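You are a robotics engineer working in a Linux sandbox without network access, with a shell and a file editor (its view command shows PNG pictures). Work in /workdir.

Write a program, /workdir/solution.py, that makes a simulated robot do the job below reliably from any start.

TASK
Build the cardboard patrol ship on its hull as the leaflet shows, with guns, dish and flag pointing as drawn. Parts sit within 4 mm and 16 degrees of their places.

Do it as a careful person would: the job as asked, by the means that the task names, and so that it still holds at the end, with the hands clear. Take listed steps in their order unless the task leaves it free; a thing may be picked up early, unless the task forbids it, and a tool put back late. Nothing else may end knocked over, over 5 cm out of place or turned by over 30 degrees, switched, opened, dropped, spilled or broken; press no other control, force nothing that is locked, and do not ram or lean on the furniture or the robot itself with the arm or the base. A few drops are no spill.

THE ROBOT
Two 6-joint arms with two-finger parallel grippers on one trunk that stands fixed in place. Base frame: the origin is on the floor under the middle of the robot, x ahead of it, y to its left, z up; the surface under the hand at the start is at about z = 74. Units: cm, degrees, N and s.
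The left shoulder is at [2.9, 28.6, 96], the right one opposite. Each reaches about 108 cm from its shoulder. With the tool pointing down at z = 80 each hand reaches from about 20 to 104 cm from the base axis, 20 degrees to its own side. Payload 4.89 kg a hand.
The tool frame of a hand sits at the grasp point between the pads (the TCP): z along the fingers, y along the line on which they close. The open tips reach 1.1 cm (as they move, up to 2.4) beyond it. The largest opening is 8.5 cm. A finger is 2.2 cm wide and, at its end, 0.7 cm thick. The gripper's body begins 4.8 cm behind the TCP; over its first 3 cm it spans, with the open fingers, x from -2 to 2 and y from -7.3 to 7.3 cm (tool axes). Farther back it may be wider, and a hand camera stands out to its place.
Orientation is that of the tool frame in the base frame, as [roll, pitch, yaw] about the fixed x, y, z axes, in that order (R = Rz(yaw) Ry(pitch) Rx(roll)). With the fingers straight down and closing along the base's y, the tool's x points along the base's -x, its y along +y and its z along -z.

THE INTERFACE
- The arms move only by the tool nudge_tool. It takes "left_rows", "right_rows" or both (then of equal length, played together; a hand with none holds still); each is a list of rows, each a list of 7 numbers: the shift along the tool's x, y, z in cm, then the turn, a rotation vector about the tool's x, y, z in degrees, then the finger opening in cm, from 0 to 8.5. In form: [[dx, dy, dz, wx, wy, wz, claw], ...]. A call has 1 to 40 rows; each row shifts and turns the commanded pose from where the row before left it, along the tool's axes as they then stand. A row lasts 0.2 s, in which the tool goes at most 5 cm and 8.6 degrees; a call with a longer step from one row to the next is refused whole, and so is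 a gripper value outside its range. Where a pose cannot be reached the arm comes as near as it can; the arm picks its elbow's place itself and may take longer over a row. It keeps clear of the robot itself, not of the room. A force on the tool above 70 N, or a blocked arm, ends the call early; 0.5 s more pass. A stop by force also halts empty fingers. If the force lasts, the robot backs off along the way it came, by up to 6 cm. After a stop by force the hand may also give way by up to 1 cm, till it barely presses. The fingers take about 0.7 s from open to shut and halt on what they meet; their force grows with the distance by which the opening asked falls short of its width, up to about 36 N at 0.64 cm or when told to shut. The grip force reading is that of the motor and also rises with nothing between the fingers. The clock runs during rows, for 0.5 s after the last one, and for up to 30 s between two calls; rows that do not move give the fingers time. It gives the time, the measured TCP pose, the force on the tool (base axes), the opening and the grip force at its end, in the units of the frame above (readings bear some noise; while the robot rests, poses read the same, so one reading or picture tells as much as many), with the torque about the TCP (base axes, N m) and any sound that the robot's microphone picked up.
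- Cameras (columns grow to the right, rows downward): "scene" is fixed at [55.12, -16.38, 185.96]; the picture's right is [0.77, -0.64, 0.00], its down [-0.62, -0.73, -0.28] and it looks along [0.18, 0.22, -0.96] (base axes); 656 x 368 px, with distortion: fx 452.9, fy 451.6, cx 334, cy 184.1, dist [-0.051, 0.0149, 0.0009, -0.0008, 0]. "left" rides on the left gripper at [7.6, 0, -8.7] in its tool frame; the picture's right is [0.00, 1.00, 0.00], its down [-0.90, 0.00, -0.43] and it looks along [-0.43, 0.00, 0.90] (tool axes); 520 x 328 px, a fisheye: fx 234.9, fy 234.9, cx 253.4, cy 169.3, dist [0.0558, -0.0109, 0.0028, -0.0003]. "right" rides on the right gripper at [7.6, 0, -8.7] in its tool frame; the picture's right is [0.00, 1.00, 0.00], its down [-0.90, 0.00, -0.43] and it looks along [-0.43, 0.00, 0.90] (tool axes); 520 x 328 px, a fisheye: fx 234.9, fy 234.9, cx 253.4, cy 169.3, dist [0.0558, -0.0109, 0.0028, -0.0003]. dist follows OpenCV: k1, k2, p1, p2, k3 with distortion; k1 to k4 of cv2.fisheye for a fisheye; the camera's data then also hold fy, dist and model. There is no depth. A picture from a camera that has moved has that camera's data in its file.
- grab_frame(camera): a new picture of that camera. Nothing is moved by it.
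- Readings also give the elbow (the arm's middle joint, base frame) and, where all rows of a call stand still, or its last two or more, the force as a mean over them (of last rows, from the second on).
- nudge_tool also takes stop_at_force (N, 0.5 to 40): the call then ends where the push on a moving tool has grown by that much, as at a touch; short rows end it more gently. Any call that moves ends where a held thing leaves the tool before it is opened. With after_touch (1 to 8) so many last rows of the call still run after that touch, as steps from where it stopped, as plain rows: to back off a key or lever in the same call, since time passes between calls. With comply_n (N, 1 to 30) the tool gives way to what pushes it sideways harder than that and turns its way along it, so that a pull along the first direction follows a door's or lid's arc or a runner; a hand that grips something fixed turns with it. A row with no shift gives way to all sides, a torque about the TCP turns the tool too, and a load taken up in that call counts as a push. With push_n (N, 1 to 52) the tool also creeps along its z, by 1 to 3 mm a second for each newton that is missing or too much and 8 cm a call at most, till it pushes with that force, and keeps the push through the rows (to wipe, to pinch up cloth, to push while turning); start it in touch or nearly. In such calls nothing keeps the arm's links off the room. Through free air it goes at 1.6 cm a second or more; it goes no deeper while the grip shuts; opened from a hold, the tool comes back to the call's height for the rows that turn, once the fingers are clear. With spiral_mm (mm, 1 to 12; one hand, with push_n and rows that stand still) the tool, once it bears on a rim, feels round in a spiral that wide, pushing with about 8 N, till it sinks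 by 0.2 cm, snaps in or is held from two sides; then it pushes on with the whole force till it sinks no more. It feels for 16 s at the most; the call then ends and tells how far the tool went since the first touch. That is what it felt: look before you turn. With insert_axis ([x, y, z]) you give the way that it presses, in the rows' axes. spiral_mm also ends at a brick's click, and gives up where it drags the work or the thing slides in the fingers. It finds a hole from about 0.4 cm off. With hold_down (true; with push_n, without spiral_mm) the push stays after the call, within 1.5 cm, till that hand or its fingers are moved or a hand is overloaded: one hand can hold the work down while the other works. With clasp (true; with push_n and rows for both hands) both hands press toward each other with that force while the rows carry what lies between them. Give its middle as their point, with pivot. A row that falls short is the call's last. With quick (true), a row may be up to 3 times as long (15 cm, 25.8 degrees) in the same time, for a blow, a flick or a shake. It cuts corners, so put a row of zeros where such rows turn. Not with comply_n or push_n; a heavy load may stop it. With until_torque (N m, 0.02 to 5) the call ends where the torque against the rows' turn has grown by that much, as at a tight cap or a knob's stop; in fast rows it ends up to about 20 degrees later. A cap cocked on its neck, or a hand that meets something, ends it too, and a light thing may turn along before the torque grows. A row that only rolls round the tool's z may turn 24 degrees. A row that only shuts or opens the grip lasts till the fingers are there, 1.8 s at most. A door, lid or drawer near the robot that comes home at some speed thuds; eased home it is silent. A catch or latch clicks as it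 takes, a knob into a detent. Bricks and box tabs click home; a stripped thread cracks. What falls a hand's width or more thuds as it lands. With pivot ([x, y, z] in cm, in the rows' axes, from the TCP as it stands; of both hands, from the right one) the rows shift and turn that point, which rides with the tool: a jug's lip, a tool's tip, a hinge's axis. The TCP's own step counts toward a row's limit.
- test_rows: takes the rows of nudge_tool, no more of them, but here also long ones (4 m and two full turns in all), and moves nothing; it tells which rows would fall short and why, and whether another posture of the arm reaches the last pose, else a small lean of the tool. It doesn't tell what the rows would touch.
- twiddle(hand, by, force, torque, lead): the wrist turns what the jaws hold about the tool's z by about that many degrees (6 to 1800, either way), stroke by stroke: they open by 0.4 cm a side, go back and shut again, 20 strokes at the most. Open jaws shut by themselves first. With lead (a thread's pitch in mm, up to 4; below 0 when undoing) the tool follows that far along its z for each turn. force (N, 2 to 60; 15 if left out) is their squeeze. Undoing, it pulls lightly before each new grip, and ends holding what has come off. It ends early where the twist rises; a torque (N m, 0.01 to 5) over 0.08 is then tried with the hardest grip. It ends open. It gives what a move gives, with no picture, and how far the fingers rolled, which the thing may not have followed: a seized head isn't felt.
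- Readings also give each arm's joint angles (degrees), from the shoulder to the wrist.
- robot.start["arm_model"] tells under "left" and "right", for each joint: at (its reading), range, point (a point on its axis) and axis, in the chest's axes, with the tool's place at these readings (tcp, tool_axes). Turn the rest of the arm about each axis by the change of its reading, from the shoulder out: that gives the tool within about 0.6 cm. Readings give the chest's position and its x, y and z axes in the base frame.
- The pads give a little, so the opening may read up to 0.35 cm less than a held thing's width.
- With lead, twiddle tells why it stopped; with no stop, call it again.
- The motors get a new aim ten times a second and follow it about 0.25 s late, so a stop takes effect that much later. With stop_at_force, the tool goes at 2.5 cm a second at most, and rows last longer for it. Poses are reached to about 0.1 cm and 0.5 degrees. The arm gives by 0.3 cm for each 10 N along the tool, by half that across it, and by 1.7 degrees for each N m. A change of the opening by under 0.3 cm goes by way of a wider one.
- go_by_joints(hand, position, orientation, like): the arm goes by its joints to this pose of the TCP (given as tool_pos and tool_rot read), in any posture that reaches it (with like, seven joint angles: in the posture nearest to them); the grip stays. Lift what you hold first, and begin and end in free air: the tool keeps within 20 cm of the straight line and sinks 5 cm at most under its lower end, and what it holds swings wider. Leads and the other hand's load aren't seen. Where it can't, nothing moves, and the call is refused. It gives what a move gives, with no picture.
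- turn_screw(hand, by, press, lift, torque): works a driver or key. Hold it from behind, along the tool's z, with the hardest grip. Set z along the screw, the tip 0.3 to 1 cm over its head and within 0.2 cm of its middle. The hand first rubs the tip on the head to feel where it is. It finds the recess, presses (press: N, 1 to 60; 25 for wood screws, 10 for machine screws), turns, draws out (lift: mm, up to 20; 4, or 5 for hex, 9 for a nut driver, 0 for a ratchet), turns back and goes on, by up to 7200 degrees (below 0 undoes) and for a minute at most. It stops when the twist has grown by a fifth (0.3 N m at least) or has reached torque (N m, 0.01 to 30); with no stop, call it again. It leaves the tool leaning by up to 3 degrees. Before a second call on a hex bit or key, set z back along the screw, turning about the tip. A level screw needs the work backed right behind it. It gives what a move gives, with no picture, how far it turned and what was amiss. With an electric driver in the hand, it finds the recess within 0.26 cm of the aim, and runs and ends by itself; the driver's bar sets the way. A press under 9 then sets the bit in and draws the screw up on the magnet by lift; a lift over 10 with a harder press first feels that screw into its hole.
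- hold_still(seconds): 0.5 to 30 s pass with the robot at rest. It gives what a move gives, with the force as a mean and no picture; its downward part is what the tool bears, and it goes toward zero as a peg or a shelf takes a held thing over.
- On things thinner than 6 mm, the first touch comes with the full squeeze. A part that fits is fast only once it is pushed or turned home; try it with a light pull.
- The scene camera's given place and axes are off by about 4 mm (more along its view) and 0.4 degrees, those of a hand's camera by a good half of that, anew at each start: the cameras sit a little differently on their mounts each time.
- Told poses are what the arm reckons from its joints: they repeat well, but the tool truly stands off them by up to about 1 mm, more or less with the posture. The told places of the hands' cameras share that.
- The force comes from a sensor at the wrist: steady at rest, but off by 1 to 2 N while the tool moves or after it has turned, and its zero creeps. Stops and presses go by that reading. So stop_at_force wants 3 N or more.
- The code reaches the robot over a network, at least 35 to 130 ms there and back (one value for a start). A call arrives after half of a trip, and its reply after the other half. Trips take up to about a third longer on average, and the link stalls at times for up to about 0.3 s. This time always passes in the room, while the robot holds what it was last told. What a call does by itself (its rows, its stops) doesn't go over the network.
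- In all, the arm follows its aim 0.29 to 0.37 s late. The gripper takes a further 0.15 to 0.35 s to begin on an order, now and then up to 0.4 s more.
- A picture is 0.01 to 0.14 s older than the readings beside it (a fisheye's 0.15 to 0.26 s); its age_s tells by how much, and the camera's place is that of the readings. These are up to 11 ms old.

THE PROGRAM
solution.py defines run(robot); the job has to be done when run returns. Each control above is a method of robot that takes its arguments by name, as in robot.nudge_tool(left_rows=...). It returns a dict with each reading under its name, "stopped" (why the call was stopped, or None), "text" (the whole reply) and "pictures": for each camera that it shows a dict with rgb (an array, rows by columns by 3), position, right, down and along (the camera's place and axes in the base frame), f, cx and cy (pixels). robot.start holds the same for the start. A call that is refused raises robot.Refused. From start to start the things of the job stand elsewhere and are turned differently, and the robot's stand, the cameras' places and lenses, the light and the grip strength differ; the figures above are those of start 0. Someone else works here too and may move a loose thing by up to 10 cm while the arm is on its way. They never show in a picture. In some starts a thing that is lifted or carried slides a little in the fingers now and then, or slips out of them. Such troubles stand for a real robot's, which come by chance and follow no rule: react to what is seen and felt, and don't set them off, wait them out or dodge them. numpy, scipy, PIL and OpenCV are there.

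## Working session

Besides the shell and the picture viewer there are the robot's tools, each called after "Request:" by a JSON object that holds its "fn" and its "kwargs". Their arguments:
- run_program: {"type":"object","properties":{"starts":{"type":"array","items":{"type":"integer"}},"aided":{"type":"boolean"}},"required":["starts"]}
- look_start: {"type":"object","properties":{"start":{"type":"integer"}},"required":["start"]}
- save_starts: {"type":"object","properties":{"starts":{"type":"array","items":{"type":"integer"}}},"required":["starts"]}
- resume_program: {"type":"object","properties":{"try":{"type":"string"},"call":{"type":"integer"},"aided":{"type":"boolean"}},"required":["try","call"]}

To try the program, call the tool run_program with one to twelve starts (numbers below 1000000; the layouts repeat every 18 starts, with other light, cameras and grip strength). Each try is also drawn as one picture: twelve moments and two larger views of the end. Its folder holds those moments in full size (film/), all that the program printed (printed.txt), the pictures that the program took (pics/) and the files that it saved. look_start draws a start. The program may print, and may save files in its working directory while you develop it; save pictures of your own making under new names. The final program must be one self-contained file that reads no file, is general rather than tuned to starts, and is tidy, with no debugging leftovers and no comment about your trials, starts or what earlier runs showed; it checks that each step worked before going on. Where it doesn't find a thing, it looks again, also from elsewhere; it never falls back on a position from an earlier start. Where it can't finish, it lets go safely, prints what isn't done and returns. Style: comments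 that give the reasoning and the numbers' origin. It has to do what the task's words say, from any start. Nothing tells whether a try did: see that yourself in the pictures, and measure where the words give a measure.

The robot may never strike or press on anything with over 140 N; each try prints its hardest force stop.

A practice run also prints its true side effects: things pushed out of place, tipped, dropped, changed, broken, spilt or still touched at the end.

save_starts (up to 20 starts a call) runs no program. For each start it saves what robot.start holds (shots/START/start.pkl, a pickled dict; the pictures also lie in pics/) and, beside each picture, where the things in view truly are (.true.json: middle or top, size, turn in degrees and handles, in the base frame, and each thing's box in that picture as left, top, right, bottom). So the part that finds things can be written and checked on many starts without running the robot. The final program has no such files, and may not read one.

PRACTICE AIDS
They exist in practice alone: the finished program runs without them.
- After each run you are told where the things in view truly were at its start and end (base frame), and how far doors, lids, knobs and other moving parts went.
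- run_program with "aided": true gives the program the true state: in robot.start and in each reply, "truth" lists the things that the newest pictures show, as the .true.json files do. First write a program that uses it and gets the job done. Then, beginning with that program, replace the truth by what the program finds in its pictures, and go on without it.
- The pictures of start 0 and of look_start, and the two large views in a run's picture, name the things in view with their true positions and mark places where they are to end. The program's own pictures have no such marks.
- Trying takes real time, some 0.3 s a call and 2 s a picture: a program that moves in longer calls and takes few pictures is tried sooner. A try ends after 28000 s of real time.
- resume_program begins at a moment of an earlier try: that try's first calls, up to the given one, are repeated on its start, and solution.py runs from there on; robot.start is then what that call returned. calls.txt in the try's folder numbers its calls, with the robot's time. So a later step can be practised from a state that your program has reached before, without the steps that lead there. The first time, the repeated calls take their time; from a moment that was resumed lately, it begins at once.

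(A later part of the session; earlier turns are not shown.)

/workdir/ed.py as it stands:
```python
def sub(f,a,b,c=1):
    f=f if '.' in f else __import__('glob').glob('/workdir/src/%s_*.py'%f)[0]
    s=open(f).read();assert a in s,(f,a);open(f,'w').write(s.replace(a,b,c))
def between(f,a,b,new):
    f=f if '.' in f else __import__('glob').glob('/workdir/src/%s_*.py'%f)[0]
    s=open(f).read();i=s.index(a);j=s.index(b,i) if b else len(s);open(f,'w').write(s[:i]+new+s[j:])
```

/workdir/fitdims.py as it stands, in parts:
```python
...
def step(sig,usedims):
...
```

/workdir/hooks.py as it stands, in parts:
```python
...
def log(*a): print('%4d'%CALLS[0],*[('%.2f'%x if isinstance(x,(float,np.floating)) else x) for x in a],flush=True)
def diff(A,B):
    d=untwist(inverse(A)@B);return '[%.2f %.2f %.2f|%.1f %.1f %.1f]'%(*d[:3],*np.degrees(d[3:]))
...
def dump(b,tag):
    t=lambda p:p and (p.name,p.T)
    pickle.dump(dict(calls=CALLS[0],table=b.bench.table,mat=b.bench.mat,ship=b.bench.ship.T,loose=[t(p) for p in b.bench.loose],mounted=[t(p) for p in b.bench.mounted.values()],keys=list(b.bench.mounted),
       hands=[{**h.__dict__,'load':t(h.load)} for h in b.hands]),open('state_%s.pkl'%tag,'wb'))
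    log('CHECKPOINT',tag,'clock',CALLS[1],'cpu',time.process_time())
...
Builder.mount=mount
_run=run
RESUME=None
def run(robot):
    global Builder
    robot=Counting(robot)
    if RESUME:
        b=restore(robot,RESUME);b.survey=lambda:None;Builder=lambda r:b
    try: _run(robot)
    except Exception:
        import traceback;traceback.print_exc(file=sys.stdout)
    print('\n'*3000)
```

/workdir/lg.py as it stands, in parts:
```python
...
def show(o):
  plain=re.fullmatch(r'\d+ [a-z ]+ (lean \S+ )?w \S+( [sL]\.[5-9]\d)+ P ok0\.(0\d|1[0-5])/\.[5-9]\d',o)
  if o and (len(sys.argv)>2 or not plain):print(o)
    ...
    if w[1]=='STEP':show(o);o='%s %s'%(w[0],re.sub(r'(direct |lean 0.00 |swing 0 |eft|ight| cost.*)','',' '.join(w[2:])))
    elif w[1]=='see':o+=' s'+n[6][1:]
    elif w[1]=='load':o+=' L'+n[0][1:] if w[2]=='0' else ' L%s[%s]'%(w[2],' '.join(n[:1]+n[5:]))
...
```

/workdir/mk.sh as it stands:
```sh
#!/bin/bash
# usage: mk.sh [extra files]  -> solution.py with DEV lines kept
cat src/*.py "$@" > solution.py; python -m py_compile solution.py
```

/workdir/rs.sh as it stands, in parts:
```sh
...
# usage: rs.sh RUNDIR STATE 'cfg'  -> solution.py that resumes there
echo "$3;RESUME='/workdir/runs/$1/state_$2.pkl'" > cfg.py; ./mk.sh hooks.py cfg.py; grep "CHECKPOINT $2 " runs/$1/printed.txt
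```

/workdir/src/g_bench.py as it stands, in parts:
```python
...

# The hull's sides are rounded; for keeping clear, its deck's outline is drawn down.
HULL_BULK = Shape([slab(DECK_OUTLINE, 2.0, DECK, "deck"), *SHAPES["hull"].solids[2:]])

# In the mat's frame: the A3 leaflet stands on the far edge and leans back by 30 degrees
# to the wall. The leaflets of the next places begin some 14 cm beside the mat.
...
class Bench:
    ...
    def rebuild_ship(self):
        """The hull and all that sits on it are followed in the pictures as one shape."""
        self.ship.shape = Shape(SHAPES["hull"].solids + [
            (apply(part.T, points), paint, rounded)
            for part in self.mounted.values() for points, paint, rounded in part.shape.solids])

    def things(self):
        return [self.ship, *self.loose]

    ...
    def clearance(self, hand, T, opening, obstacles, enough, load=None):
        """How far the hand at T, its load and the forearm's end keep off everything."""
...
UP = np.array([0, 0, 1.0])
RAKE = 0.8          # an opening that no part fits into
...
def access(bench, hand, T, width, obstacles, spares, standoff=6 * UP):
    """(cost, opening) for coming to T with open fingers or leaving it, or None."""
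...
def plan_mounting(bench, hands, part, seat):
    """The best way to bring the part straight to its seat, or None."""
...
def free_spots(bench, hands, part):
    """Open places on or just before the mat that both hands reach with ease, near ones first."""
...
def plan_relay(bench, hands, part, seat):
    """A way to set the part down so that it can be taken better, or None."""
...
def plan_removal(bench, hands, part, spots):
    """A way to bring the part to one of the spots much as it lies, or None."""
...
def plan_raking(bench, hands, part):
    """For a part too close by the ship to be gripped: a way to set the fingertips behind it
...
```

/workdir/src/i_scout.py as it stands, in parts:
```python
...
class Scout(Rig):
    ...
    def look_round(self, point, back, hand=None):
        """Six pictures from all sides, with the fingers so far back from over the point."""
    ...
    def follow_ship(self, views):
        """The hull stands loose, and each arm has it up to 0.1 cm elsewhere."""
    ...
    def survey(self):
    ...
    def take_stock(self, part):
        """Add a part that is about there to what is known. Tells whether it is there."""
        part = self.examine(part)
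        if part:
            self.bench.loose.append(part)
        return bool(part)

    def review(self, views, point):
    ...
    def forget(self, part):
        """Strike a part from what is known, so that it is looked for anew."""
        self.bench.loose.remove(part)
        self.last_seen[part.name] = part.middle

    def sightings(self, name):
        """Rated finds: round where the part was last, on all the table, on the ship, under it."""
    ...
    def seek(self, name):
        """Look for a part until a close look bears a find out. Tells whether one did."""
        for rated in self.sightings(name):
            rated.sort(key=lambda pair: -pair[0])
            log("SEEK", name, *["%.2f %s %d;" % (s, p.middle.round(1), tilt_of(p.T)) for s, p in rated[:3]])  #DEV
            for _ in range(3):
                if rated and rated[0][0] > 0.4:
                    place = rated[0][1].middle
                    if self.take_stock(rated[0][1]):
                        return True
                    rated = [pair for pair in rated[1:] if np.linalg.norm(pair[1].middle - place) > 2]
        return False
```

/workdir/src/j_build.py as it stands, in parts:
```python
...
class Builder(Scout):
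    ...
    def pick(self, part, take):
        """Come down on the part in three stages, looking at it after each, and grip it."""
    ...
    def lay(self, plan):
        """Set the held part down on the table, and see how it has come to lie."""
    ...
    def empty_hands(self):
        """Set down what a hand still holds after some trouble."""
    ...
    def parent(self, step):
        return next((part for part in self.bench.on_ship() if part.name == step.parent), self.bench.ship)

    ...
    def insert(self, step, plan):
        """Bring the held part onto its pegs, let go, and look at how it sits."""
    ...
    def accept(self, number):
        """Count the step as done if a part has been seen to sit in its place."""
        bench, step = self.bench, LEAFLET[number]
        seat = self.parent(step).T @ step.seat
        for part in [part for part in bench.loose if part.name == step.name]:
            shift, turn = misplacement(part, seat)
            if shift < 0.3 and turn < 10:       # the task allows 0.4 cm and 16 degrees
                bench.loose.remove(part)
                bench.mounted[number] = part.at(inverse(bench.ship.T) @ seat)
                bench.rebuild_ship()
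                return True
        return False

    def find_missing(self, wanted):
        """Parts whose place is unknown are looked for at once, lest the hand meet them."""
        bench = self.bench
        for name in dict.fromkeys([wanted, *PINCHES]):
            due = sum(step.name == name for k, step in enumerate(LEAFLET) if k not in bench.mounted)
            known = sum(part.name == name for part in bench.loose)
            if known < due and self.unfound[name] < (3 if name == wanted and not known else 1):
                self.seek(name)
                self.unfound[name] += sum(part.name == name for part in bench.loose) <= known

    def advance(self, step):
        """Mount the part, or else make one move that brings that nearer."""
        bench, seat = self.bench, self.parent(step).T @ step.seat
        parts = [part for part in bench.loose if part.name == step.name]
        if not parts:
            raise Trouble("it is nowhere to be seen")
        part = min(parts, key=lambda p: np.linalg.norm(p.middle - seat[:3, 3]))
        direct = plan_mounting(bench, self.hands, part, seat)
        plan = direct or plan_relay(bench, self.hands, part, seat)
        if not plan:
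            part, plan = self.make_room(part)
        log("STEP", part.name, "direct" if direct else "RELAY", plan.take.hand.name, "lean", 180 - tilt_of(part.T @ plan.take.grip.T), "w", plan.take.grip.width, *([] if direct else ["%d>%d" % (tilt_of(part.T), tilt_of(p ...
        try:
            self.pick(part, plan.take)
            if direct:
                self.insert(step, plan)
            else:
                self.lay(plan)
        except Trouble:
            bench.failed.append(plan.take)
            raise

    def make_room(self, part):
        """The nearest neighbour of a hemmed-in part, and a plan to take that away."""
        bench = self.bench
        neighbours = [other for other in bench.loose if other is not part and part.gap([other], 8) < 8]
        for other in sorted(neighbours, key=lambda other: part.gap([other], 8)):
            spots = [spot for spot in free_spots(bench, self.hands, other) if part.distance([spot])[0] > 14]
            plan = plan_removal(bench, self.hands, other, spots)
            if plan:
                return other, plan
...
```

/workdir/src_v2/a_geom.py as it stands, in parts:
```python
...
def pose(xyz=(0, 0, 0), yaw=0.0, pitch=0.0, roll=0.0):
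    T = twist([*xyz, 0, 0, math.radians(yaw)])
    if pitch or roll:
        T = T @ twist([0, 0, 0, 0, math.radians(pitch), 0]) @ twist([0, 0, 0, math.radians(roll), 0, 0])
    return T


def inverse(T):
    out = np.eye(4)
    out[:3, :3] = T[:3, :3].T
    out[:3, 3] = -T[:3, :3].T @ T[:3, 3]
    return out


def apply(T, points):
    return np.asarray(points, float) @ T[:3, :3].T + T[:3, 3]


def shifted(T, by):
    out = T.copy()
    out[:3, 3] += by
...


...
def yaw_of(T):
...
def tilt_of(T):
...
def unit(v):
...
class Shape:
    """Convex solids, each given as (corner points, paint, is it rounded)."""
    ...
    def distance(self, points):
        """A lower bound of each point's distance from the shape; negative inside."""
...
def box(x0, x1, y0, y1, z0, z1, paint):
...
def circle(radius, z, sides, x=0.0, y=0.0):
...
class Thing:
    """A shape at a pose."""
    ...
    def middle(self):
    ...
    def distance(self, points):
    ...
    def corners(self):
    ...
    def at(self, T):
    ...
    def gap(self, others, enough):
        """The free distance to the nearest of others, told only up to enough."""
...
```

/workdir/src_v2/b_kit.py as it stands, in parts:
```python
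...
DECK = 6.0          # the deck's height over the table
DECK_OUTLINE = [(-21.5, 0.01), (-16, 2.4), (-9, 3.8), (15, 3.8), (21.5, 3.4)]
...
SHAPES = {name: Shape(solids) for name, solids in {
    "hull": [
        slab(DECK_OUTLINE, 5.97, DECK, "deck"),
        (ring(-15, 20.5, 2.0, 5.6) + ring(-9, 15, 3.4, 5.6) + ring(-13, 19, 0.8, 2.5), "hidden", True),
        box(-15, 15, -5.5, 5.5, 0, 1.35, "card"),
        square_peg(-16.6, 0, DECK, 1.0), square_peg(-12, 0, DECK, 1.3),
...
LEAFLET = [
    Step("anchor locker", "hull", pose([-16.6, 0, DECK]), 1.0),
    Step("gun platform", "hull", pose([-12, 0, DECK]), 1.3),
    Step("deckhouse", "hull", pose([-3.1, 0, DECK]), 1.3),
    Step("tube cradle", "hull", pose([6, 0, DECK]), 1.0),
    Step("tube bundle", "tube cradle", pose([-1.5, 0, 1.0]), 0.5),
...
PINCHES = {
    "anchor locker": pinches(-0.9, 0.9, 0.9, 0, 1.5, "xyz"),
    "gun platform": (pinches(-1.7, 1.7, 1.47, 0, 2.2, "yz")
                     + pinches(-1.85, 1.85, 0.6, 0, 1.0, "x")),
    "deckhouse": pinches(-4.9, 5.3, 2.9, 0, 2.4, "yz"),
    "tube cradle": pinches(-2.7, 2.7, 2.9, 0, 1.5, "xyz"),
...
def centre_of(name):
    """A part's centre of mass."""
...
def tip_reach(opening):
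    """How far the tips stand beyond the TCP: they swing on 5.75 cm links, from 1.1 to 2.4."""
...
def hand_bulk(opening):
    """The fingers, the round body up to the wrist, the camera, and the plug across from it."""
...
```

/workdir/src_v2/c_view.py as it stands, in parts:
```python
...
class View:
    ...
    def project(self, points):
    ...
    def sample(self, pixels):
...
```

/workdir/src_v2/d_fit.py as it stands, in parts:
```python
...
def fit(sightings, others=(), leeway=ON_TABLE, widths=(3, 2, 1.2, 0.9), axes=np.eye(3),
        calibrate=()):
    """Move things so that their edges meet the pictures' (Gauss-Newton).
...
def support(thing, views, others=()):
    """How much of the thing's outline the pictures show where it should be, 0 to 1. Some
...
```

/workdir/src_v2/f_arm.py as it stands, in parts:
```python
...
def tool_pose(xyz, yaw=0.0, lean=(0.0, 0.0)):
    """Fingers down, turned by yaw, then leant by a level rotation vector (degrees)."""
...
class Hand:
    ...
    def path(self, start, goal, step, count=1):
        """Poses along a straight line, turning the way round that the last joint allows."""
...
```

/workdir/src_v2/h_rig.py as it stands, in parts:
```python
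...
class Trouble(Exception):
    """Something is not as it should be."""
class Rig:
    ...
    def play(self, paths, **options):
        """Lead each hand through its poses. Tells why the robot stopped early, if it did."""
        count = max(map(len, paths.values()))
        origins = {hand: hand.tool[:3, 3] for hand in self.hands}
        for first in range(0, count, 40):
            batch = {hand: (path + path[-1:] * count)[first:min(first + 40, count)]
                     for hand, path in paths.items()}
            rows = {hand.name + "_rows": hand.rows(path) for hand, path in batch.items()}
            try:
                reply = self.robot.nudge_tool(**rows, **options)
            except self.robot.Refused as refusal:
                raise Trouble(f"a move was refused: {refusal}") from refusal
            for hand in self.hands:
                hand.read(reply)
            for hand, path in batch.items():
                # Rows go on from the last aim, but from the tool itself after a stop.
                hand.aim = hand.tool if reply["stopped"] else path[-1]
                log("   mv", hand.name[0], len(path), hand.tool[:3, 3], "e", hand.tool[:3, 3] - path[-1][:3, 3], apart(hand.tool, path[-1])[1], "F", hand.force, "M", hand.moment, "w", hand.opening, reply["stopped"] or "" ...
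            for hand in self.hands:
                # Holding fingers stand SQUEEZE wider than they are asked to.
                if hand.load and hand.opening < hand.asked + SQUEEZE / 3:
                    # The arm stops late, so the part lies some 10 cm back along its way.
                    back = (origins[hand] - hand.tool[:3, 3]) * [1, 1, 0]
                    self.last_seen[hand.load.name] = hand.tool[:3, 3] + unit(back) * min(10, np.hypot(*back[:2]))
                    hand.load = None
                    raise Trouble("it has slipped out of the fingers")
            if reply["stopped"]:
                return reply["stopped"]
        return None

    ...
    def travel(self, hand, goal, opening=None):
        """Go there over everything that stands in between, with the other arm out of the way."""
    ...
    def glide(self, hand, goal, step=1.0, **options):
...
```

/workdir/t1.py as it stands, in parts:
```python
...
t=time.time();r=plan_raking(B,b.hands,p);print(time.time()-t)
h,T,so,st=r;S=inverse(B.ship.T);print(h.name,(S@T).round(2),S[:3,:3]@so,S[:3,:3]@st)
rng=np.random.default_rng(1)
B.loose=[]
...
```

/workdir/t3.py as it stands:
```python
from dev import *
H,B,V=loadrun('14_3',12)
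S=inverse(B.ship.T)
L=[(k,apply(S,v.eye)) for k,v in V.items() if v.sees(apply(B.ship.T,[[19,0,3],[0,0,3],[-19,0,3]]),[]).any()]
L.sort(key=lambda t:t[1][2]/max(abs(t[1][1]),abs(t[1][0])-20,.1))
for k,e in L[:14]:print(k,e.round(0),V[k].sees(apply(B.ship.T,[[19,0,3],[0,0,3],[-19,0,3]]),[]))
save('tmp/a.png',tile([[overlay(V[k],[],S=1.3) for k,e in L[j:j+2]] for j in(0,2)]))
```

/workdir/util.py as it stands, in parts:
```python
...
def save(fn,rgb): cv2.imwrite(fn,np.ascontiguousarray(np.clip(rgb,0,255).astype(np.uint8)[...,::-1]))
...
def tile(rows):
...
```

View /workdir/tmp/a.png

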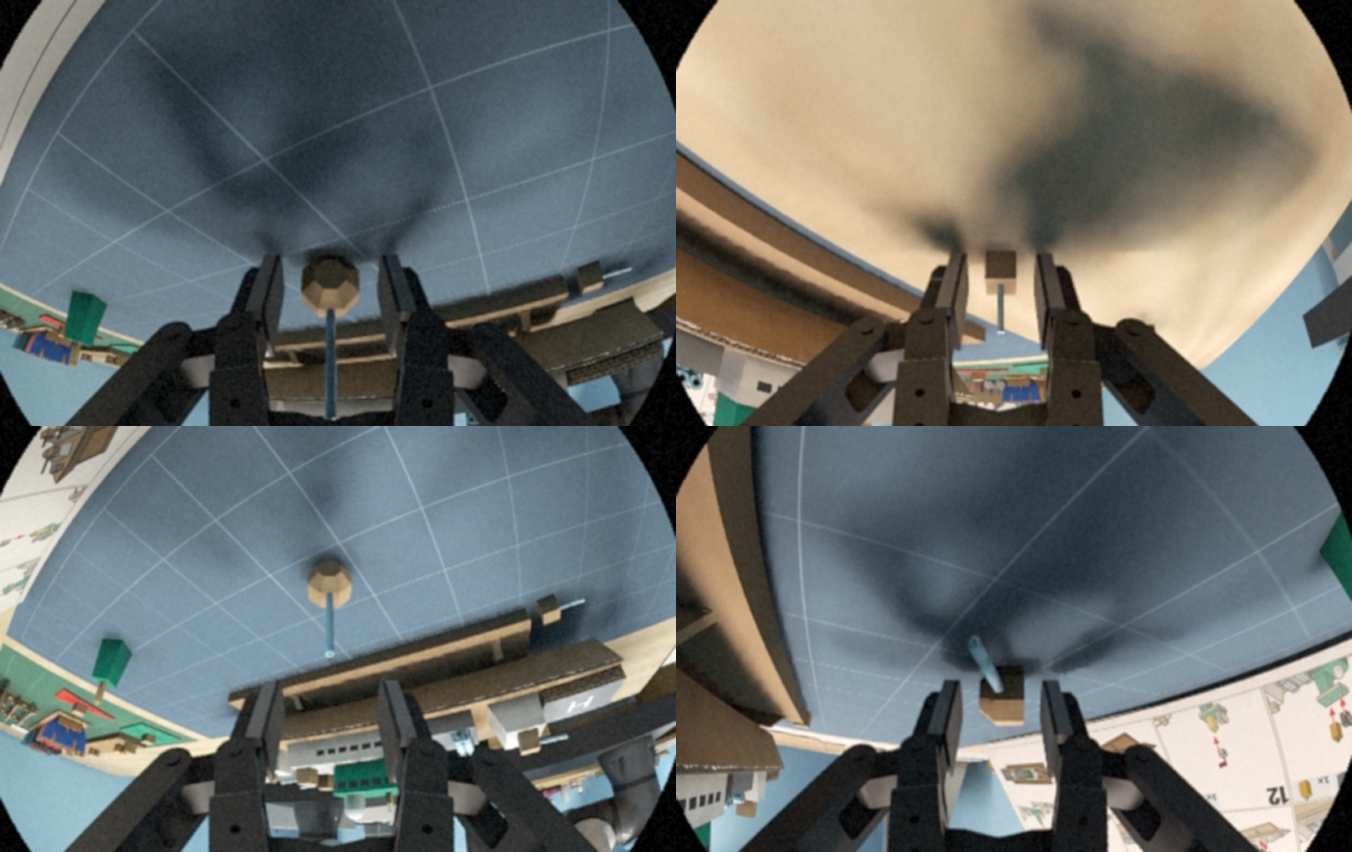

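```bash
cd /workdir && cat >> t3.py <<'EOF'
def virt(v,tgt,f,w=650,h=300,lines=()):
    e=v.eye;z=unit(apply(B.ship.T,tgt)-e);x=unit(np.cross(z,[0,0,1]));y=np.cross(z,x)
    u,vv=np.meshgrid(np.arange(w)-w/2,np.arange(h)-h/2);im=v.sample(v.project(e+z+u[...,None]/f*x+vv[...,None]/f*y))
    im=np.ascontiguousarray(255*(np.clip(im,0,255)/255)**.6)
    for p,c in lines:
        for q in apply(B.ship.T,p)-e:
            if q@z>0:cv2.circle(im,(int(w/2+f*q@x/(q@z)+.5),int(h/2+f*q@y/(q@z)+.5)),1,c,-1)
    return im
xs=np.arange(-21.5,21.6,1);hw=np.interp(xs,*zip(*DECK_OUTLINE))
ln=[(np.c_[xs,s*hw*k,xs*0+z],c) for s in(1,-1) for k,z,c in((1,6,(255,0,0)),(.7,3,(0,255,0)))]
L=[(k,e) for k,e in L if e[0]>24];print(L[:3])
save('tmp/a.png',tile([[virt(V[697],[14,0,3],700,lines=ln),virt(V[695],[14,0,3],700,lines=ln)],[virt(V[382],[-8,0,3],500,lines=ln),virt(V[L[0][0]],[19,0,3],900,lines=ln)]]))
EOF
python t3.py | tail -1
```

```text
[(833, array([ 25.95, -31.  ,  24.56])), (761, array([ 26.11, -30.98,  24.59])), (905, array([ 26.01, -30.94,  24.62]))]
```

View /workdir/tmp/a.png

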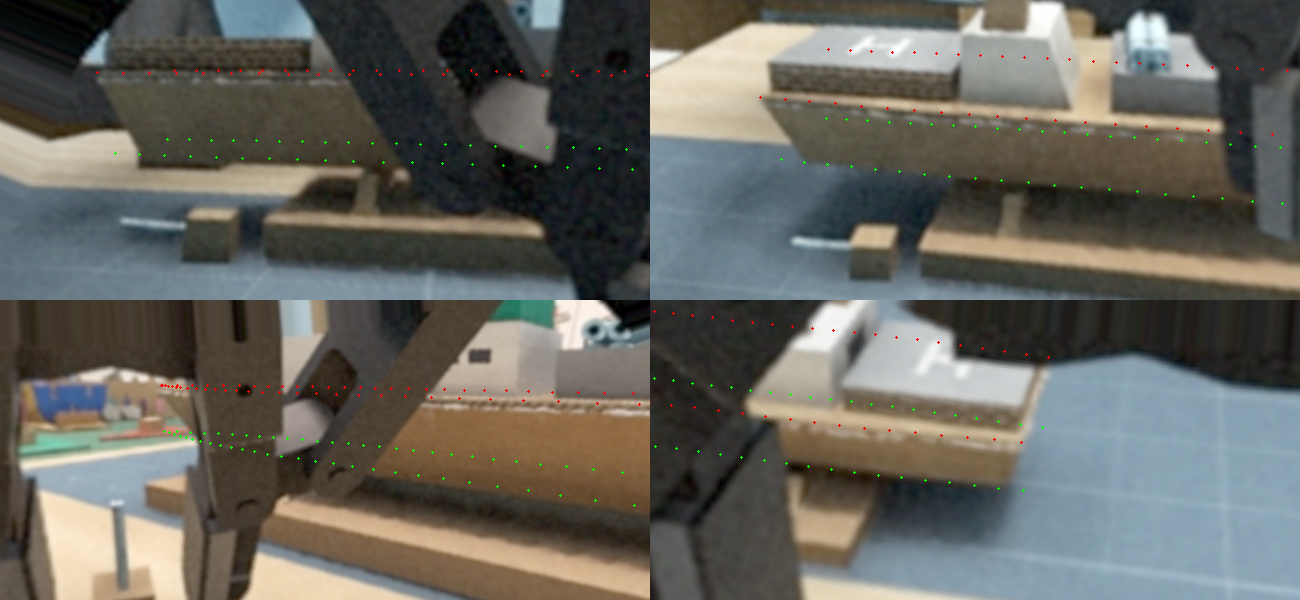

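```bash
cd /workdir && cat > tmp/e1.py <<'EOF'
import sys;sys.path.insert(0,'/workdir')
from ed import *
between('g',"# The hull's sides are rounded;","# In the mat's frame",'''# For keeping clear: the hull narrows to 0.72 of its beam, and rests on two cross walls.
HULL_BULK = Shape([
    ([(x, y * share, z) for x, y in DECK_OUTLINE for side in (-1, 1)
      for share, z in ((side, DECK), (side, 5.6), (0.72 * side, 2.8))], "deck", False),
    *[box(x - 0.4, x + 0.4, -3.2, 3.2, 1.3, 3.2, "card") for x in (-11.5, 11.5)],
    *SHAPES["hull"].solids[2:]])

''')
sub('t1.py',"h,T,so,st=r;S=inverse(B.ship.T);print","S=inverse(B.ship.T)\nif r:h,T,so,st=r;print")
EOF
python tmp/e1.py; timeout 570 python t1.py
```

```text
6.291357040405273
red flag 18.9 -5.0 grip 1 0
anchor locker -3.2 4.6 grip 2 0
mast platform -19.8 3.5 grip 1 0
tube bundle 20.2 6.5 grip 1 0
tube bundle -9.4 -4.8 grip 1 0
main gun 17.5 -6.4 grip 2 0
main gun -18.4 2.0 grip 7 0
anchor locker -10.1 4.8 grip 1 0
mast platform 10.6 -4.9 grip 3 0
small gun 12.1 -4.3 grip 1 0
radome -17.6 5.0 grip 1 0
tube bundle 19.5 -4.9 grip 2 0
red flag 17.6 4.6 NONE 4 3
small gun -10.7 3.8 NONE 2 3
main gun -18.4 4.6 grip 1 0
anchor locker -7.7 2.7 NONE 5 0
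red flag -20.8 -3.3 grip 2 0
mast platform -17.9 -3.4 grip 1 0
anchor locker -5.6 -5.5 grip 1 0
anchor locker -7.8 -2.6 NONE 4 0
mast platform 17.5 2.7 NONE 8 1
red flag -0.5 -4.0 grip 3 0
main gun 12.0 -2.9 NONE 7 0
tube bundle -14.7 6.5 grip 1 0
tube bundle 14.6 -5.3 grip 1 0
mast platform 18.5 -4.2 grip 1 0
main gun -8.3 7.0 grip 1 0
anchor locker 4.4 4.3 grip 6 0
mast platform -1.0 -5.2 grip 1 0
anchor locker -4.7 4.1 grip 7 0
```

```bash
cd /workdir && cat > tmp/e1.py <<'EOF'
import sys;sys.path.insert(0,'/workdir')
from ed import *
between('g',"def plan_raking",None,'''def plan_raking(bench, hands, part):
    """For a part too close by the ship to be gripped: a way to set the fingertips behind it,
    or behind what sticks out of it, and sweep it toward the open. None if there is none."""
    obstacles, body, options = bench.obstacles(but=part), hand_bulk(RAKE), []
    centre, floor = apply(part.T, centre_of(part.name)), part.corners[:, 2].min()
    turns = yaw_of(bench.ship.T) + np.arange(0, 360, 30)
    for turn in turns:
        stroke, across = apply(pose(yaw=turn), [[5, 0, 0], [0, 0.7, 0]])
        room = [part.at(shifted(part.T, share * stroke + 0.2 * UP)).gap(obstacles, 3)
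                for share in (0.1, 0.25, 0.5, 0.75, 1)]
        if min(room) > -0.15:
            options += [((lean / 40) ** 2 + abs(aside) - room[-1], stroke,
                         tool_pose(centre + aside * across, yaw) @ pose(pitch=lean))
                        for yaw, lean, aside in itertools.product(turns, range(-60, 61, 15), range(-4, 5))
                        if abs(aside) < 1.5 * part.shape.radius]
    for _, stroke, T in sorted(options, key=lambda option: option[0]):
        T = T @ pose([0, 0, -tip_reach(RAKE)])
        T = shifted(T, (floor + 0.25 - apply(T, body.corners)[:, 2].min()) * UP)
        line = [shifted(T, share * stroke) for share in np.arange(-1.2, 0.1, 0.1)]
        gaps = [Thing("hand", body, P).gap([part], 0.3) for P in line]
        first = np.argmax(np.array(gaps) < 0.3)
        if first == 0 or min(gaps) > -0.3:
            continue
        T = line[first - 1]
        for hand, standoff in itertools.product(hands, (6 * UP, -6 * T[:3, 2])):
            if (access(bench, hand, T, 0, obstacles + [part], [RAKE], standoff)
                    and access(bench, hand, shifted(T, stroke), 0, obstacles, [RAKE])
                    and all(bench.clearance(hand, shifted(T, share * stroke), RAKE, obstacles, 0.15) >= 0.15
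                            for share in np.arange(0.1, 1, 0.15))):
                return hand, T, standoff, stroke
''')
EOF
python tmp/e1.py; timeout 570 python t1.py | grep -v grip
```

```text
8.522601842880249
right [[-0.35 -0.87 -0.35 21.61]
 [-0.61  0.5  -0.61  4.39]
 [ 0.71  0.   -0.71  2.75]
 [ 0.    0.    0.    1.  ]] [2.12 3.67 4.24] [-4.33  2.5   0.  ]
red flag 17.6 4.6 rake 30 4 16
small gun -10.7 3.8 rake 14 2 15
anchor locker -7.7 2.7 NONE 5 0
anchor locker -7.8 -2.6 NONE 4 0
mast platform 17.5 2.7 NONE 8 0
main gun 12.0 -2.9 NONE 7 0
```

```bash
cd /workdir && cat > tmp/e1.py <<'EOF'
import sys;sys.path.insert(0,'/workdir')
from ed import *
between('j',"    def find_missing(self, wanted):",None,'''    def find_missing(self, wanted):
        """Parts whose place is unknown are looked for at once, lest the hand meet them."""
        bench = self.bench
        for name in dict.fromkeys([wanted, *PINCHES]):
            due = sum(step.name == name for k, step in enumerate(LEAFLET) if k not in bench.mounted)
            while len(bench.named(name)) < due and self.unfound[name] < (
                    2 if name == wanted and not bench.named(name) else 1):
                self.unfound[name] += not self.seek(name)

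    def advance(self, step):
        """Mount the part, or else make one move that brings that nearer."""
        bench, seat = self.bench, self.parent(step).T @ step.seat
        part = min(bench.named(step.name), key=lambda p: np.linalg.norm(p.middle - seat[:3, 3]))
        direct = plan_mounting(bench, self.hands, part, seat)
        plan = direct or plan_relay(bench, self.hands, part, seat)
        if not plan:
            part, plan = plan_making_room(bench, self.hands, part)
        if not plan:
            self.rake(part)
            return
        log("STEP", part.name, "direct" if direct else "RELAY", plan.take.hand.name, "lean", 180 - tilt_of(part.T @ plan.take.grip.T), "w", plan.take.grip.width, *([] if direct else ["%d>%d" % (tilt_of(part.T), tilt_of(plan.goal)), "rough" * bool(plan.take.grip.rough), "aslant" * bool(plan.take.standoff[:2].any())]), "cost", plan.cost)  #DEV
        try:
            self.pick(part, plan.take)
            if direct:
                self.insert(step, plan)
            else:
                self.lay(plan)
        except Trouble:
            bench.failed.append(plan.take)
            raise

    def rake(self, part):
        """Sweep a part that cannot be gripped out from beside the ship."""
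        plan = plan_raking(self.bench, self.hands, part)
        if not plan:
            self.forget(part)
            raise Trouble("no hand can get at it")
        hand, T, standoff, stroke = plan
        log("STEP", part.name, "RAKE", stroke, 180 - tilt_of(T))  #DEV
        self.travel(hand, shifted(T, standoff), RAKE)
        self.forget(part)
        try:
            self.glide(hand, T, 0.5, stop_at_force=6)
            self.glide(hand, shifted(T, stroke), 0.3, stop_at_force=4)
        finally:
            self.glide(hand, T)
            self.glide(hand, shifted(T, standoff))
        self.take_stock(part.at(shifted(part.T, stroke / 2)))

    def mount(self, number):
        """A part that falls on its back takes four rounds; there is room for three such falls."""
        step, self.bench.failed = LEAFLET[number], []
        for _ in range(14):
            try:
                self.empty_hands()
                self.find_missing(step.name)
                if not self.bench.named(step.name):
                    break
                if self.accept(number):
                    return
                self.advance(step)
                if self.accept(number):
                    return
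            except Trouble as trouble:
                print(f"{step.name}: {trouble}")
                log("TROUBLE", trouble)  #DEV
        raise Trouble(f"the {step.name} could not be {'mounted' if self.bench.named(step.name) else 'found'}")

    def inspect(self):
        """Look the whole ship over. What is not seen in its place counts as undone again."""
        bench, ship = self.bench, self.bench.ship
        hand, views = self.hands[bool(ship.middle[1] < 0)], []
        for x in (-9, 10):
            views += self.look_round(apply(ship.T, [x, 0, ship.height + 2.5]), 3, hand)
        self.follow_ship(views)
        for number in sorted(bench.mounted, reverse=True):
            part = bench.mounted[number].at(ship.T @ bench.mounted[number].T)
            fit([(part, views)], [ship], (0.05, 0.05, 0.05, 0.5, 0.5, 3), (1.5, 0.9))
            log("INSPECT", number, support(part, views, [ship]), diff(ship.T @ bench.mounted[number].T, part.T))  #DEV
            # A part that bears another is largely hidden by it, and needs no further proof.
            if support(part, views, [ship]) < 0.4 and all(LEAFLET[k].parent != part.name for k in bench.mounted):
                del bench.mounted[number]
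                bench.rebuild_ship()
                self.take_stock(part)

    def build(self):
        """Survey, build and inspect; after a setback in any of them, go on from there."""
        surveyed = False
        for _ in range(4):
            try:
                if not surveyed:
                    self.survey()
                    surveyed = True
                for number in range(len(LEAFLET)):
                    if number not in self.bench.mounted:
                        self.mount(number)
                self.inspect()
                if len(self.bench.mounted) == len(LEAFLET):
                    return
            except Trouble as trouble:
                print(f"Setback: {trouble}")
                log("TROUBLE", trouble)  #DEV
                self.stand_clear()

    def stand_clear(self):
        """Set down what is held and take both hands away, as far as that can be done."""
        for action in (self.empty_hands, *[functools.partial(self.park, hand) for hand in self.hands]):
            try:
                action()
            except Trouble as trouble:
                print(f"While standing clear: {trouble}")


def run(robot):
    builder = Builder(robot)
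    try:
        builder.build()
    finally:
        builder.stand_clear()
        undone = [step.name for k, step in enumerate(LEAFLET) if k not in builder.bench.mounted]
        print("Not mounted: " + ", ".join(undone) if undone else "All parts are mounted.")
''')
sub('j',"for part in [part for part in bench.loose if part.name == step.name]:","for part in bench.named(step.name):")
sub('g','''    def things(self):
''','''    def named(self, name):
        return [part for part in self.loose if part.name == name]

    def things(self):
''')
sub('g','''def plan_raking(''','''def plan_making_room(bench, hands, part):
    """A neighbour that hems the part in and a plan to take that away, else the part and None."""
    neighbours = [other for other in bench.loose if other is not part and part.gap([other], 8) < 8]
    for other in sorted(neighbours, key=lambda other: part.gap([other], 8)):
        spots = [spot for spot in free_spots(bench, hands, other) if part.distance([spot])[0] > 14]
        plan = plan_removal(bench, hands, other, spots)
        if plan:
            return other, plan
    return part, None


def plan_raking(''')
sub('i','''        for rated in self.sightings(name):
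            rated.sort''','''        for rated in self.sightings(name):
            rated.sort''')
sub('h','''                    hand.load = None
                    raise Trouble("it has slipped''','''                    hand.load, self.bench.stray = None, True
                    raise Trouble("it has slipped''')
sub('i','''        if part:
            self.bench.loose.append(part)
        return bool(part)''','''        if part:
            self.bench.loose.append(part)
            self.bench.stray = False
        return bool(part)''')
sub('hooks.py',"_run=run","_inspect=Builder.inspect\ndef inspect(s):\n    dump(s,20)\n    if UNTIL==20:_inspect(s)\n    else: raise KeyboardInterrupt\nBuilder.inspect=inspect\n_run=run")
sub('hooks.py',"    except Exception:","    except KeyboardInterrupt: pass\n    except Exception:")
sub('lg.py',"    elif w[1]=='see'","    elif w[1]=='INSPECT':\n      if w[2]=='19':show(o);o='insp'\n      o+=' '+n[0][2:]\n    elif w[1]=='see'")
EOF
python tmp/e1.py; ./mk.sh hooks.py
```

```text
(no output)
```

Request:
{"fn": "run_program", "kwargs": {"starts": [5,10,11,13]}}

```text
start 5: the program ran to its end; ended at 925 s after 469 calls; force stops 0; side effects: none; picture: runs/015_start5/film.png
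truly, at the start (base frame, cm): model hull middle [63.5, 3.0, 77.6], turned -90.0 degrees; deckhouse middle [57.5, 32.8, 75.8], turned -100.0 degrees; bridge middle [75.6, 12.5, 75.9], turned -125.0 degrees; mast tower middle [44.2, 10.6, 77.1], turned -98.0 degrees; mast platform middle [92.2, -25.9, 75.0], turned -169.0 degrees; mast middle [54.1, 5.9, 76.1], turned -61.0 degrees; radar dish middle [43.7, -23.7, 75.6], turned 160.0 degrees; red flag middle [67.1, -26.1, 76.2], turned 136.0 degrees; radome middle [63.2, -21.8, 75.1], turned 10.0 degrees; gun platform middle [69.0, 31.9, 75.6], turned 138.0 degrees; main gun middle [48.5, 19.8, 74.9], turned -18.0 degrees; anchor locker middle [72.6, -23.8, 74.7], turned -137.0 degrees; tube cradle middle [84.2, 22.8, 74.7], turned -171.0 degrees; tube bundle middle [83.3, 5.7, 74.7], turned -169.0 degrees; tube bundle middle [49.7, 3.1, 74.7], turned -175.0 degrees; hangar middle [77.3, 36.2, 75.8], turned 73.0 degrees
truly, at the end (base frame, cm): model hull middle [63.5, 3.0, 77.6], turned -90.0 degrees; deckhouse middle [63.5, 6.1, 81.8], turned -90.0 degrees; bridge middle [63.5, 4.1, 84.3], turned -90.0 degrees; mast tower middle [63.5, 2.4, 88.1], turned -90.0 degrees; mast platform middle [63.5, 3.3, 90.0], turned -90.0 degrees; mast middle [63.5, 2.4, 92.1], turned -1.0 degrees; radar dish middle [63.5, 4.9, 91.5], turned -91.0 degrees; red flag middle [63.5, 2.0, 95.4], turned -91.0 degrees; radome middle [63.6, 5.6, 86.1], turned -11.0 degrees; gun platform middle [63.5, 15.0, 81.6], turned 89.0 degrees; main gun middle [63.5, 17.2, 83.1], turned -91.0 degrees; anchor locker middle [63.5, 19.6, 80.7], turned -90.0 degrees; tube cradle middle [63.5, -3.0, 80.7], turned 90.0 degrees; tube bundle middle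 [63.5, -4.5, 81.7], turned -90.0 degrees; tube bundle middle [63.5, -1.5, 81.7], turned -90.0 degrees; hangar middle [63.5, -9.0, 81.8], turned -90.0 degrees

start 10: the program ran to its end; ended at 1468 s after 617 calls; force stops 0; side effects: none; picture: runs/015_start10/film.png
truly, at the start (base frame, cm): model hull middle [72.6, 4.4, 77.6], turned -89.0 degrees; deckhouse middle [84.1, 33.8, 75.8], turned -80.0 degrees; bridge middle [85.9, 16.8, 75.9], turned -15.0 degrees; mast tower middle [61.3, 7.2, 77.1], turned 171.0 degrees; mast platform middle [84.0, 0.8, 75.0], turned -65.0 degrees; mast middle [61.2, -0.4, 76.1], turned -123.0 degrees; radar dish middle [82.8, -5.5, 75.6], turned 79.0 degrees; red flag middle [92.2, -12.6, 76.2], turned -76.0 degrees; radome middle [60.8, -8.6, 75.1], turned 28.0 degrees; gun platform middle [68.6, 32.9, 75.6], turned -85.0 degrees; main gun middle [52.7, 22.3, 74.9], turned -16.0 degrees; anchor locker middle [52.4, -11.6, 74.7], turned 43.0 degrees; tube cradle middle [94.4, 19.9, 74.7], turned -92.0 degrees; tube bundle middle [95.2, 30.4, 74.7], turned 149.0 degrees; tube bundle middle [92.0, 7.6, 74.7], turned -29.0 degrees; hangar middle [93.3, 0.5, 75.8], turned -66.0 degrees
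truly, at the end (base frame, cm): model hull middle [72.6, 4.3, 77.6], turned -89.0 degrees; deckhouse middle [72.6, 7.4, 81.8], turned -90.0 degrees; bridge middle [72.5, 5.5, 84.3], turned -90.0 degrees; mast tower middle [72.5, 3.8, 88.1], turned 180.0 degrees; mast platform middle [72.5, 4.6, 90.0], turned -90.0 degrees; mast middle [72.5, 3.8, 92.1], turned 180.0 degrees; radar dish middle [72.6, 6.2, 91.6], turned -91.0 degrees; red flag middle [72.5, 3.2, 95.4], turned -90.0 degrees; radome middle [72.5, 7.0, 86.1], turned 40.0 degrees; gun platform middle [72.4, 16.3, 81.6], turned -89.0 degrees; main gun middle [72.4, 18.5, 83.1], turned -89.0 degrees; anchor locker middle [72.4, 20.9, 80.7], turned 91.0 degrees; tube cradle middle [72.7, -1.7, 80.7], turned -89.0 degrees; tube bundle middle [72.7, -3.2, 81.7], turned 90.0 degrees; tube bundle middle [72.7, -0.1, 81.7], turned -89.0 degrees; hangar middle [72.8, -7.7, 81.8], turned -89.0 degrees

start 11: the program ran to its end; ended at 1180 s after 557 calls; force stops 0; side effects: none; picture: runs/015_start11/film.png
truly, at the start (base frame, cm): model hull middle [73.5, -2.0, 77.6], turned -90.0 degrees; deckhouse middle [53.3, 30.0, 75.8], turned 63.0 degrees; bridge middle [80.3, 29.5, 75.9], turned 117.0 degrees; mast tower middle [93.8, 0.6, 77.1], turned 142.0 degrees; mast platform middle [84.7, 7.2, 75.0], turned 164.0 degrees; mast middle [84.9, -20.6, 76.1], turned 143.0 degrees; radar dish middle [63.6, 2.5, 75.6], turned 80.0 degrees; red flag middle [83.1, -28.4, 76.2], turned 82.0 degrees; radome middle [104.5, -32.5, 75.1], turned -132.0 degrees; gun platform middle [64.8, 30.2, 75.6], turned 89.0 degrees; main gun middle [58.9, -8.0, 74.9], turned 31.0 degrees; anchor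 locker middle [84.3, -14.0, 74.7], turned 76.0 degrees; tube cradle middle [95.4, 31.3, 74.7], turned -114.0 degrees; tube bundle middle [87.6, -0.5, 74.7], turned -84.0 degrees; tube bundle middle [96.0, -25.1, 74.7], turned -27.0 degrees; hangar middle [92.9, -7.2, 75.8], turned -86.0 degrees
truly, at the end (base frame, cm): model hull middle [73.5, -2.0, 77.6], turned -90.0 degrees; deckhouse middle [73.5, 1.1, 81.8], turned -90.0 degrees; bridge middle [73.4, -0.9, 84.3], turned -91.0 degrees; mast tower middle [73.4, -2.6, 88.1], turned 90.0 degrees; mast platform middle [73.4, -1.7, 90.0], turned -90.0 degrees; mast middle [73.4, -2.6, 92.1], turned -180.0 degrees; radar dish middle [73.4, -0.1, 91.5], turned -90.0 degrees; red flag middle [73.5, -3.0, 95.4], turned -89.0 degrees; radome middle [73.4, 0.5, 86.1], turned -51.0 degrees; gun platform middle [73.5, 10.0, 81.6], turned 90.0 degrees; main gun middle [73.5, 12.2, 83.1], turned -90.0 degrees; anchor locker middle [73.5, 14.6, 80.7], turned 90.0 degrees; tube cradle middle [73.5, -8.0, 80.7], turned -90.0 degrees; tube bundle middle [73.5, -6.4, 81.7], turned 57.0 degrees; tube bundle middle [73.6, -9.4, 81.7], turned -90.0 degrees; hangar middle [73.5, -14.0, 81.8], turned -90.0 degrees

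start 13: the program did not end by itself; ended at 847 s after 435 calls; force stops 0; side effects: none; picture: runs/015_start13/film.png
truly, at the start (base frame, cm): model hull middle [61.1, -7.2, 77.6], turned -91.0 degrees; deckhouse middle [76.1, 30.6, 75.8], turned -16.0 degrees; bridge middle [77.6, 1.1, 75.9], turned -120.0 degrees; mast tower middle [71.7, 10.1, 77.1], turned 51.0 degrees; mast platform middle [84.2, -30.4, 75.0], turned 45.0 degrees; mast middle [49.7, -12.2, 76.1], turned 109.0 degrees; radar dish middle [49.3, -25.1, 75.6], turned -118.0 degrees; red flag middle [81.4, -24.1, 76.2], turned -124.0 degrees; radome middle [50.9, -17.1, 75.1], turned -20.0 degrees; gun platform middle [45.0, 31.1, 75.6], turned -166.0 degrees; main gun middle [52.9, 20.9, 74.9], turned -2.0 degrees; anchor locker middle [65.9, -33.3, 74.7], turned 138.0 degrees; tube cradle middle [78.5, 17.2, 74.7], turned 162.0 degrees; tube bundle middle [72.2, 21.3, 74.7], turned -159.0 degrees; tube bundle middle [71.1, 1.5, 74.7], turned 20.0 degrees; hangar middle [73.2, -11.0, 75.8], turned -165.0 degrees
truly, at the end (base frame, cm): model hull middle [61.1, -7.2, 77.6], turned -91.0 degrees; deckhouse middle [61.1, -4.0, 81.8], turned -90.0 degrees; bridge middle [61.1, -6.0, 84.3], turned -90.0 degrees; mast tower middle [61.0, -7.7, 88.1], turned -1.0 degrees; mast platform middle [61.0, -6.8, 90.0], turned -91.0 degrees; mast middle [61.0, -7.7, 92.1], turned 88.0 degrees; radar dish middle [61.1, -5.3, 91.6], turned -91.0 degrees; red flag middle [81.4, -24.1, 76.2], turned -124.0 degrees; radome middle [61.1, -4.5, 86.1], turned 7.0 degrees; gun platform middle [61.2, 4.9, 81.6], turned 89.0 degrees; main gun middle [61.2, 7.0, 83.1], turned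 -91.0 degrees; anchor locker middle [61.2, 9.5, 80.7], turned 179.0 degrees; tube cradle middle [61.0, -13.2, 80.7], turned 89.0 degrees; tube bundle middle [61.0, -14.7, 81.7], turned 89.0 degrees; tube bundle middle [61.0, -11.7, 81.7], turned 89.0 degrees; hangar middle [60.9, -19.2, 81.8], turned -90.0 degrees
] w 1.40 
 410   shut [0.02 -0.00 0.00|0.0 -0.0 -0.1] dw 0.00
 411    mv r 15 [ 61.07 -15.33  98.91] e [0.03 0.03 0.01] 0.16 F [ 0.31  0.11 -0.28] M [ 0. -3.  1.] w 1.40 
 412   load 0 0.51 [-0.01  0.04 -0.01] 0.02 0.58 [-0.    0.04 -0.06] 0.02 0.63 [-0.17  0.05  0.14] 0.58
 412   ship [0.01 -0.01 0.03|-0.0 -0.0 -0.0] [61.05 -7.16 74.04] 0.64
 413    mv r 8 [60.97 -7.79 95.14] e [-0.03 -0.02  0.01] 0.20 F [ 0.17  0.07 -0.56] M [-6.  0.  1.] w 1.40 
 414   load 0 0.50 [-0.    0.01 -0.  ] 0.07 0.55 [ 0.    0.01 -0.05] 0.04 0.59 [-0.02  0.01 -0.  ] 1.27
 414   ship [-0.04 -0.01 -0.04|-0.0 -0.0 0.0] [61.05 -7.12 74.  ] 0.65
 414   parent [-0.01 0.03 -0.03|-0.0 -0.0 -0.4] 0.58
 415    mv r 4 [61.02 -7.69 94.29] e [ 0.    0.02 -0.02] 0.21 F [ 0.03  0.12 -0.14] M [0. 0. 1.] w 1.40 
 416    mv r 7 [61.03 -7.66 93.66] e [0.01 0.05 0.  ] 0.21 F [-0.02  0.08 -0.23] M [-2.  1.  1.] w 1.40 
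 416   PROBE [0.01 0.05 0.  ] F [-0.05 -0.04 -0.09] M [-2.  1.  0.]
 417    mv r 4 [61.03 -7.66 92.89] e [ 0.01  0.05 -0.02] 0.21 F [ 0.1 -0.2  0.7] M [-2.  2.  0.] w 1.40 
 417   DOWN [0.01 0.05 0.03] [ 0.1 -0.2  0.7]
 418    mv r 3 [61.02 -7.66 92.89] e [ 0.    0.05 -0.02] 0.21 F [0.17 0.18 0.26] M [-1.  5.  0.] w 2.35 
 419    mv r 8 [61.01 -7.67 98.59] e [-0.01  0.04 -0.03] 0.21 F [ 0.1  -0.23 -0.47] M [ 3.  2. -2.] w 2.35 
 420   SEATED [-0.09 -0.04 0.05|-0.4 0.5 -0.4] 0.64
 420 CHECKPOINT 19 clock 817.50 cpu 132.36
 420 STEP red flag direct right lean 0.13 w 1.30 cost 0.91
 421    mv r 27 [ 84.14 -19.91  84.06] e [-0.03 -0.03 -0.05] 0.30 F [ 1.99 -2.27 -0.63] M [32. 20.  5.] w 2.97 
 422   see [-0.04 -0.04 0.00|0.0 0.0 -3.1] 0.32 0.56 73.95
red flag: it is not where it was
 422 TROUBLE it is not where it was
 423    mv r 3 [ 84.15 -19.9   85.54] e [-0.01 -0.01 -0.05] 0.24 F [ 1.49 -2.22 -0.79] M [28. 20.  4.] w 2.97 
 424    mv r 20 [ 84.9  -25.88  88.47] e [-0.02 -0.05 -0.03] 0.15 F [ 2.42 -3.25 -0.32] M [43. 23. 10.] w 8.51 
 426    mv r 13 [ 81.61 -28.03  86.99] e [ 0.03  0.   -0.01] 0.15 F [ 1.93 -2.67 -0.26] M [36. 17.  7.] w 8.51 
 428    mv r 11 [ 78.   -26.21  87.04] e [0.   0.04 0.04] 0.20 F [ 1.65 -2.15 -0.35] M [27. 14.  5.] w 8.51 
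 430    mv r 13 [ 77.75 -22.29  87.02] e [-0.01 -0.04  0.02] 0.15 F [ 0.63 -1.12 -0.42] M [16.  8.  3.] w 8.51 
 432    mv r 11 [ 81.16 -20.05  86.99] e [ 0.06 -0.   -0.02] 0.23 F [-0.45 -0.13 -0.27] M [ 2. -6.  0.] w 8.51 
 434    mv r 15 [ 84.69 -21.88  94.46] e [ 0.01 -0.04 -0.04] 0.15 F [-0.9   0.68 -0.2 ] M [-13. -10.  -2.] w 8.51
```

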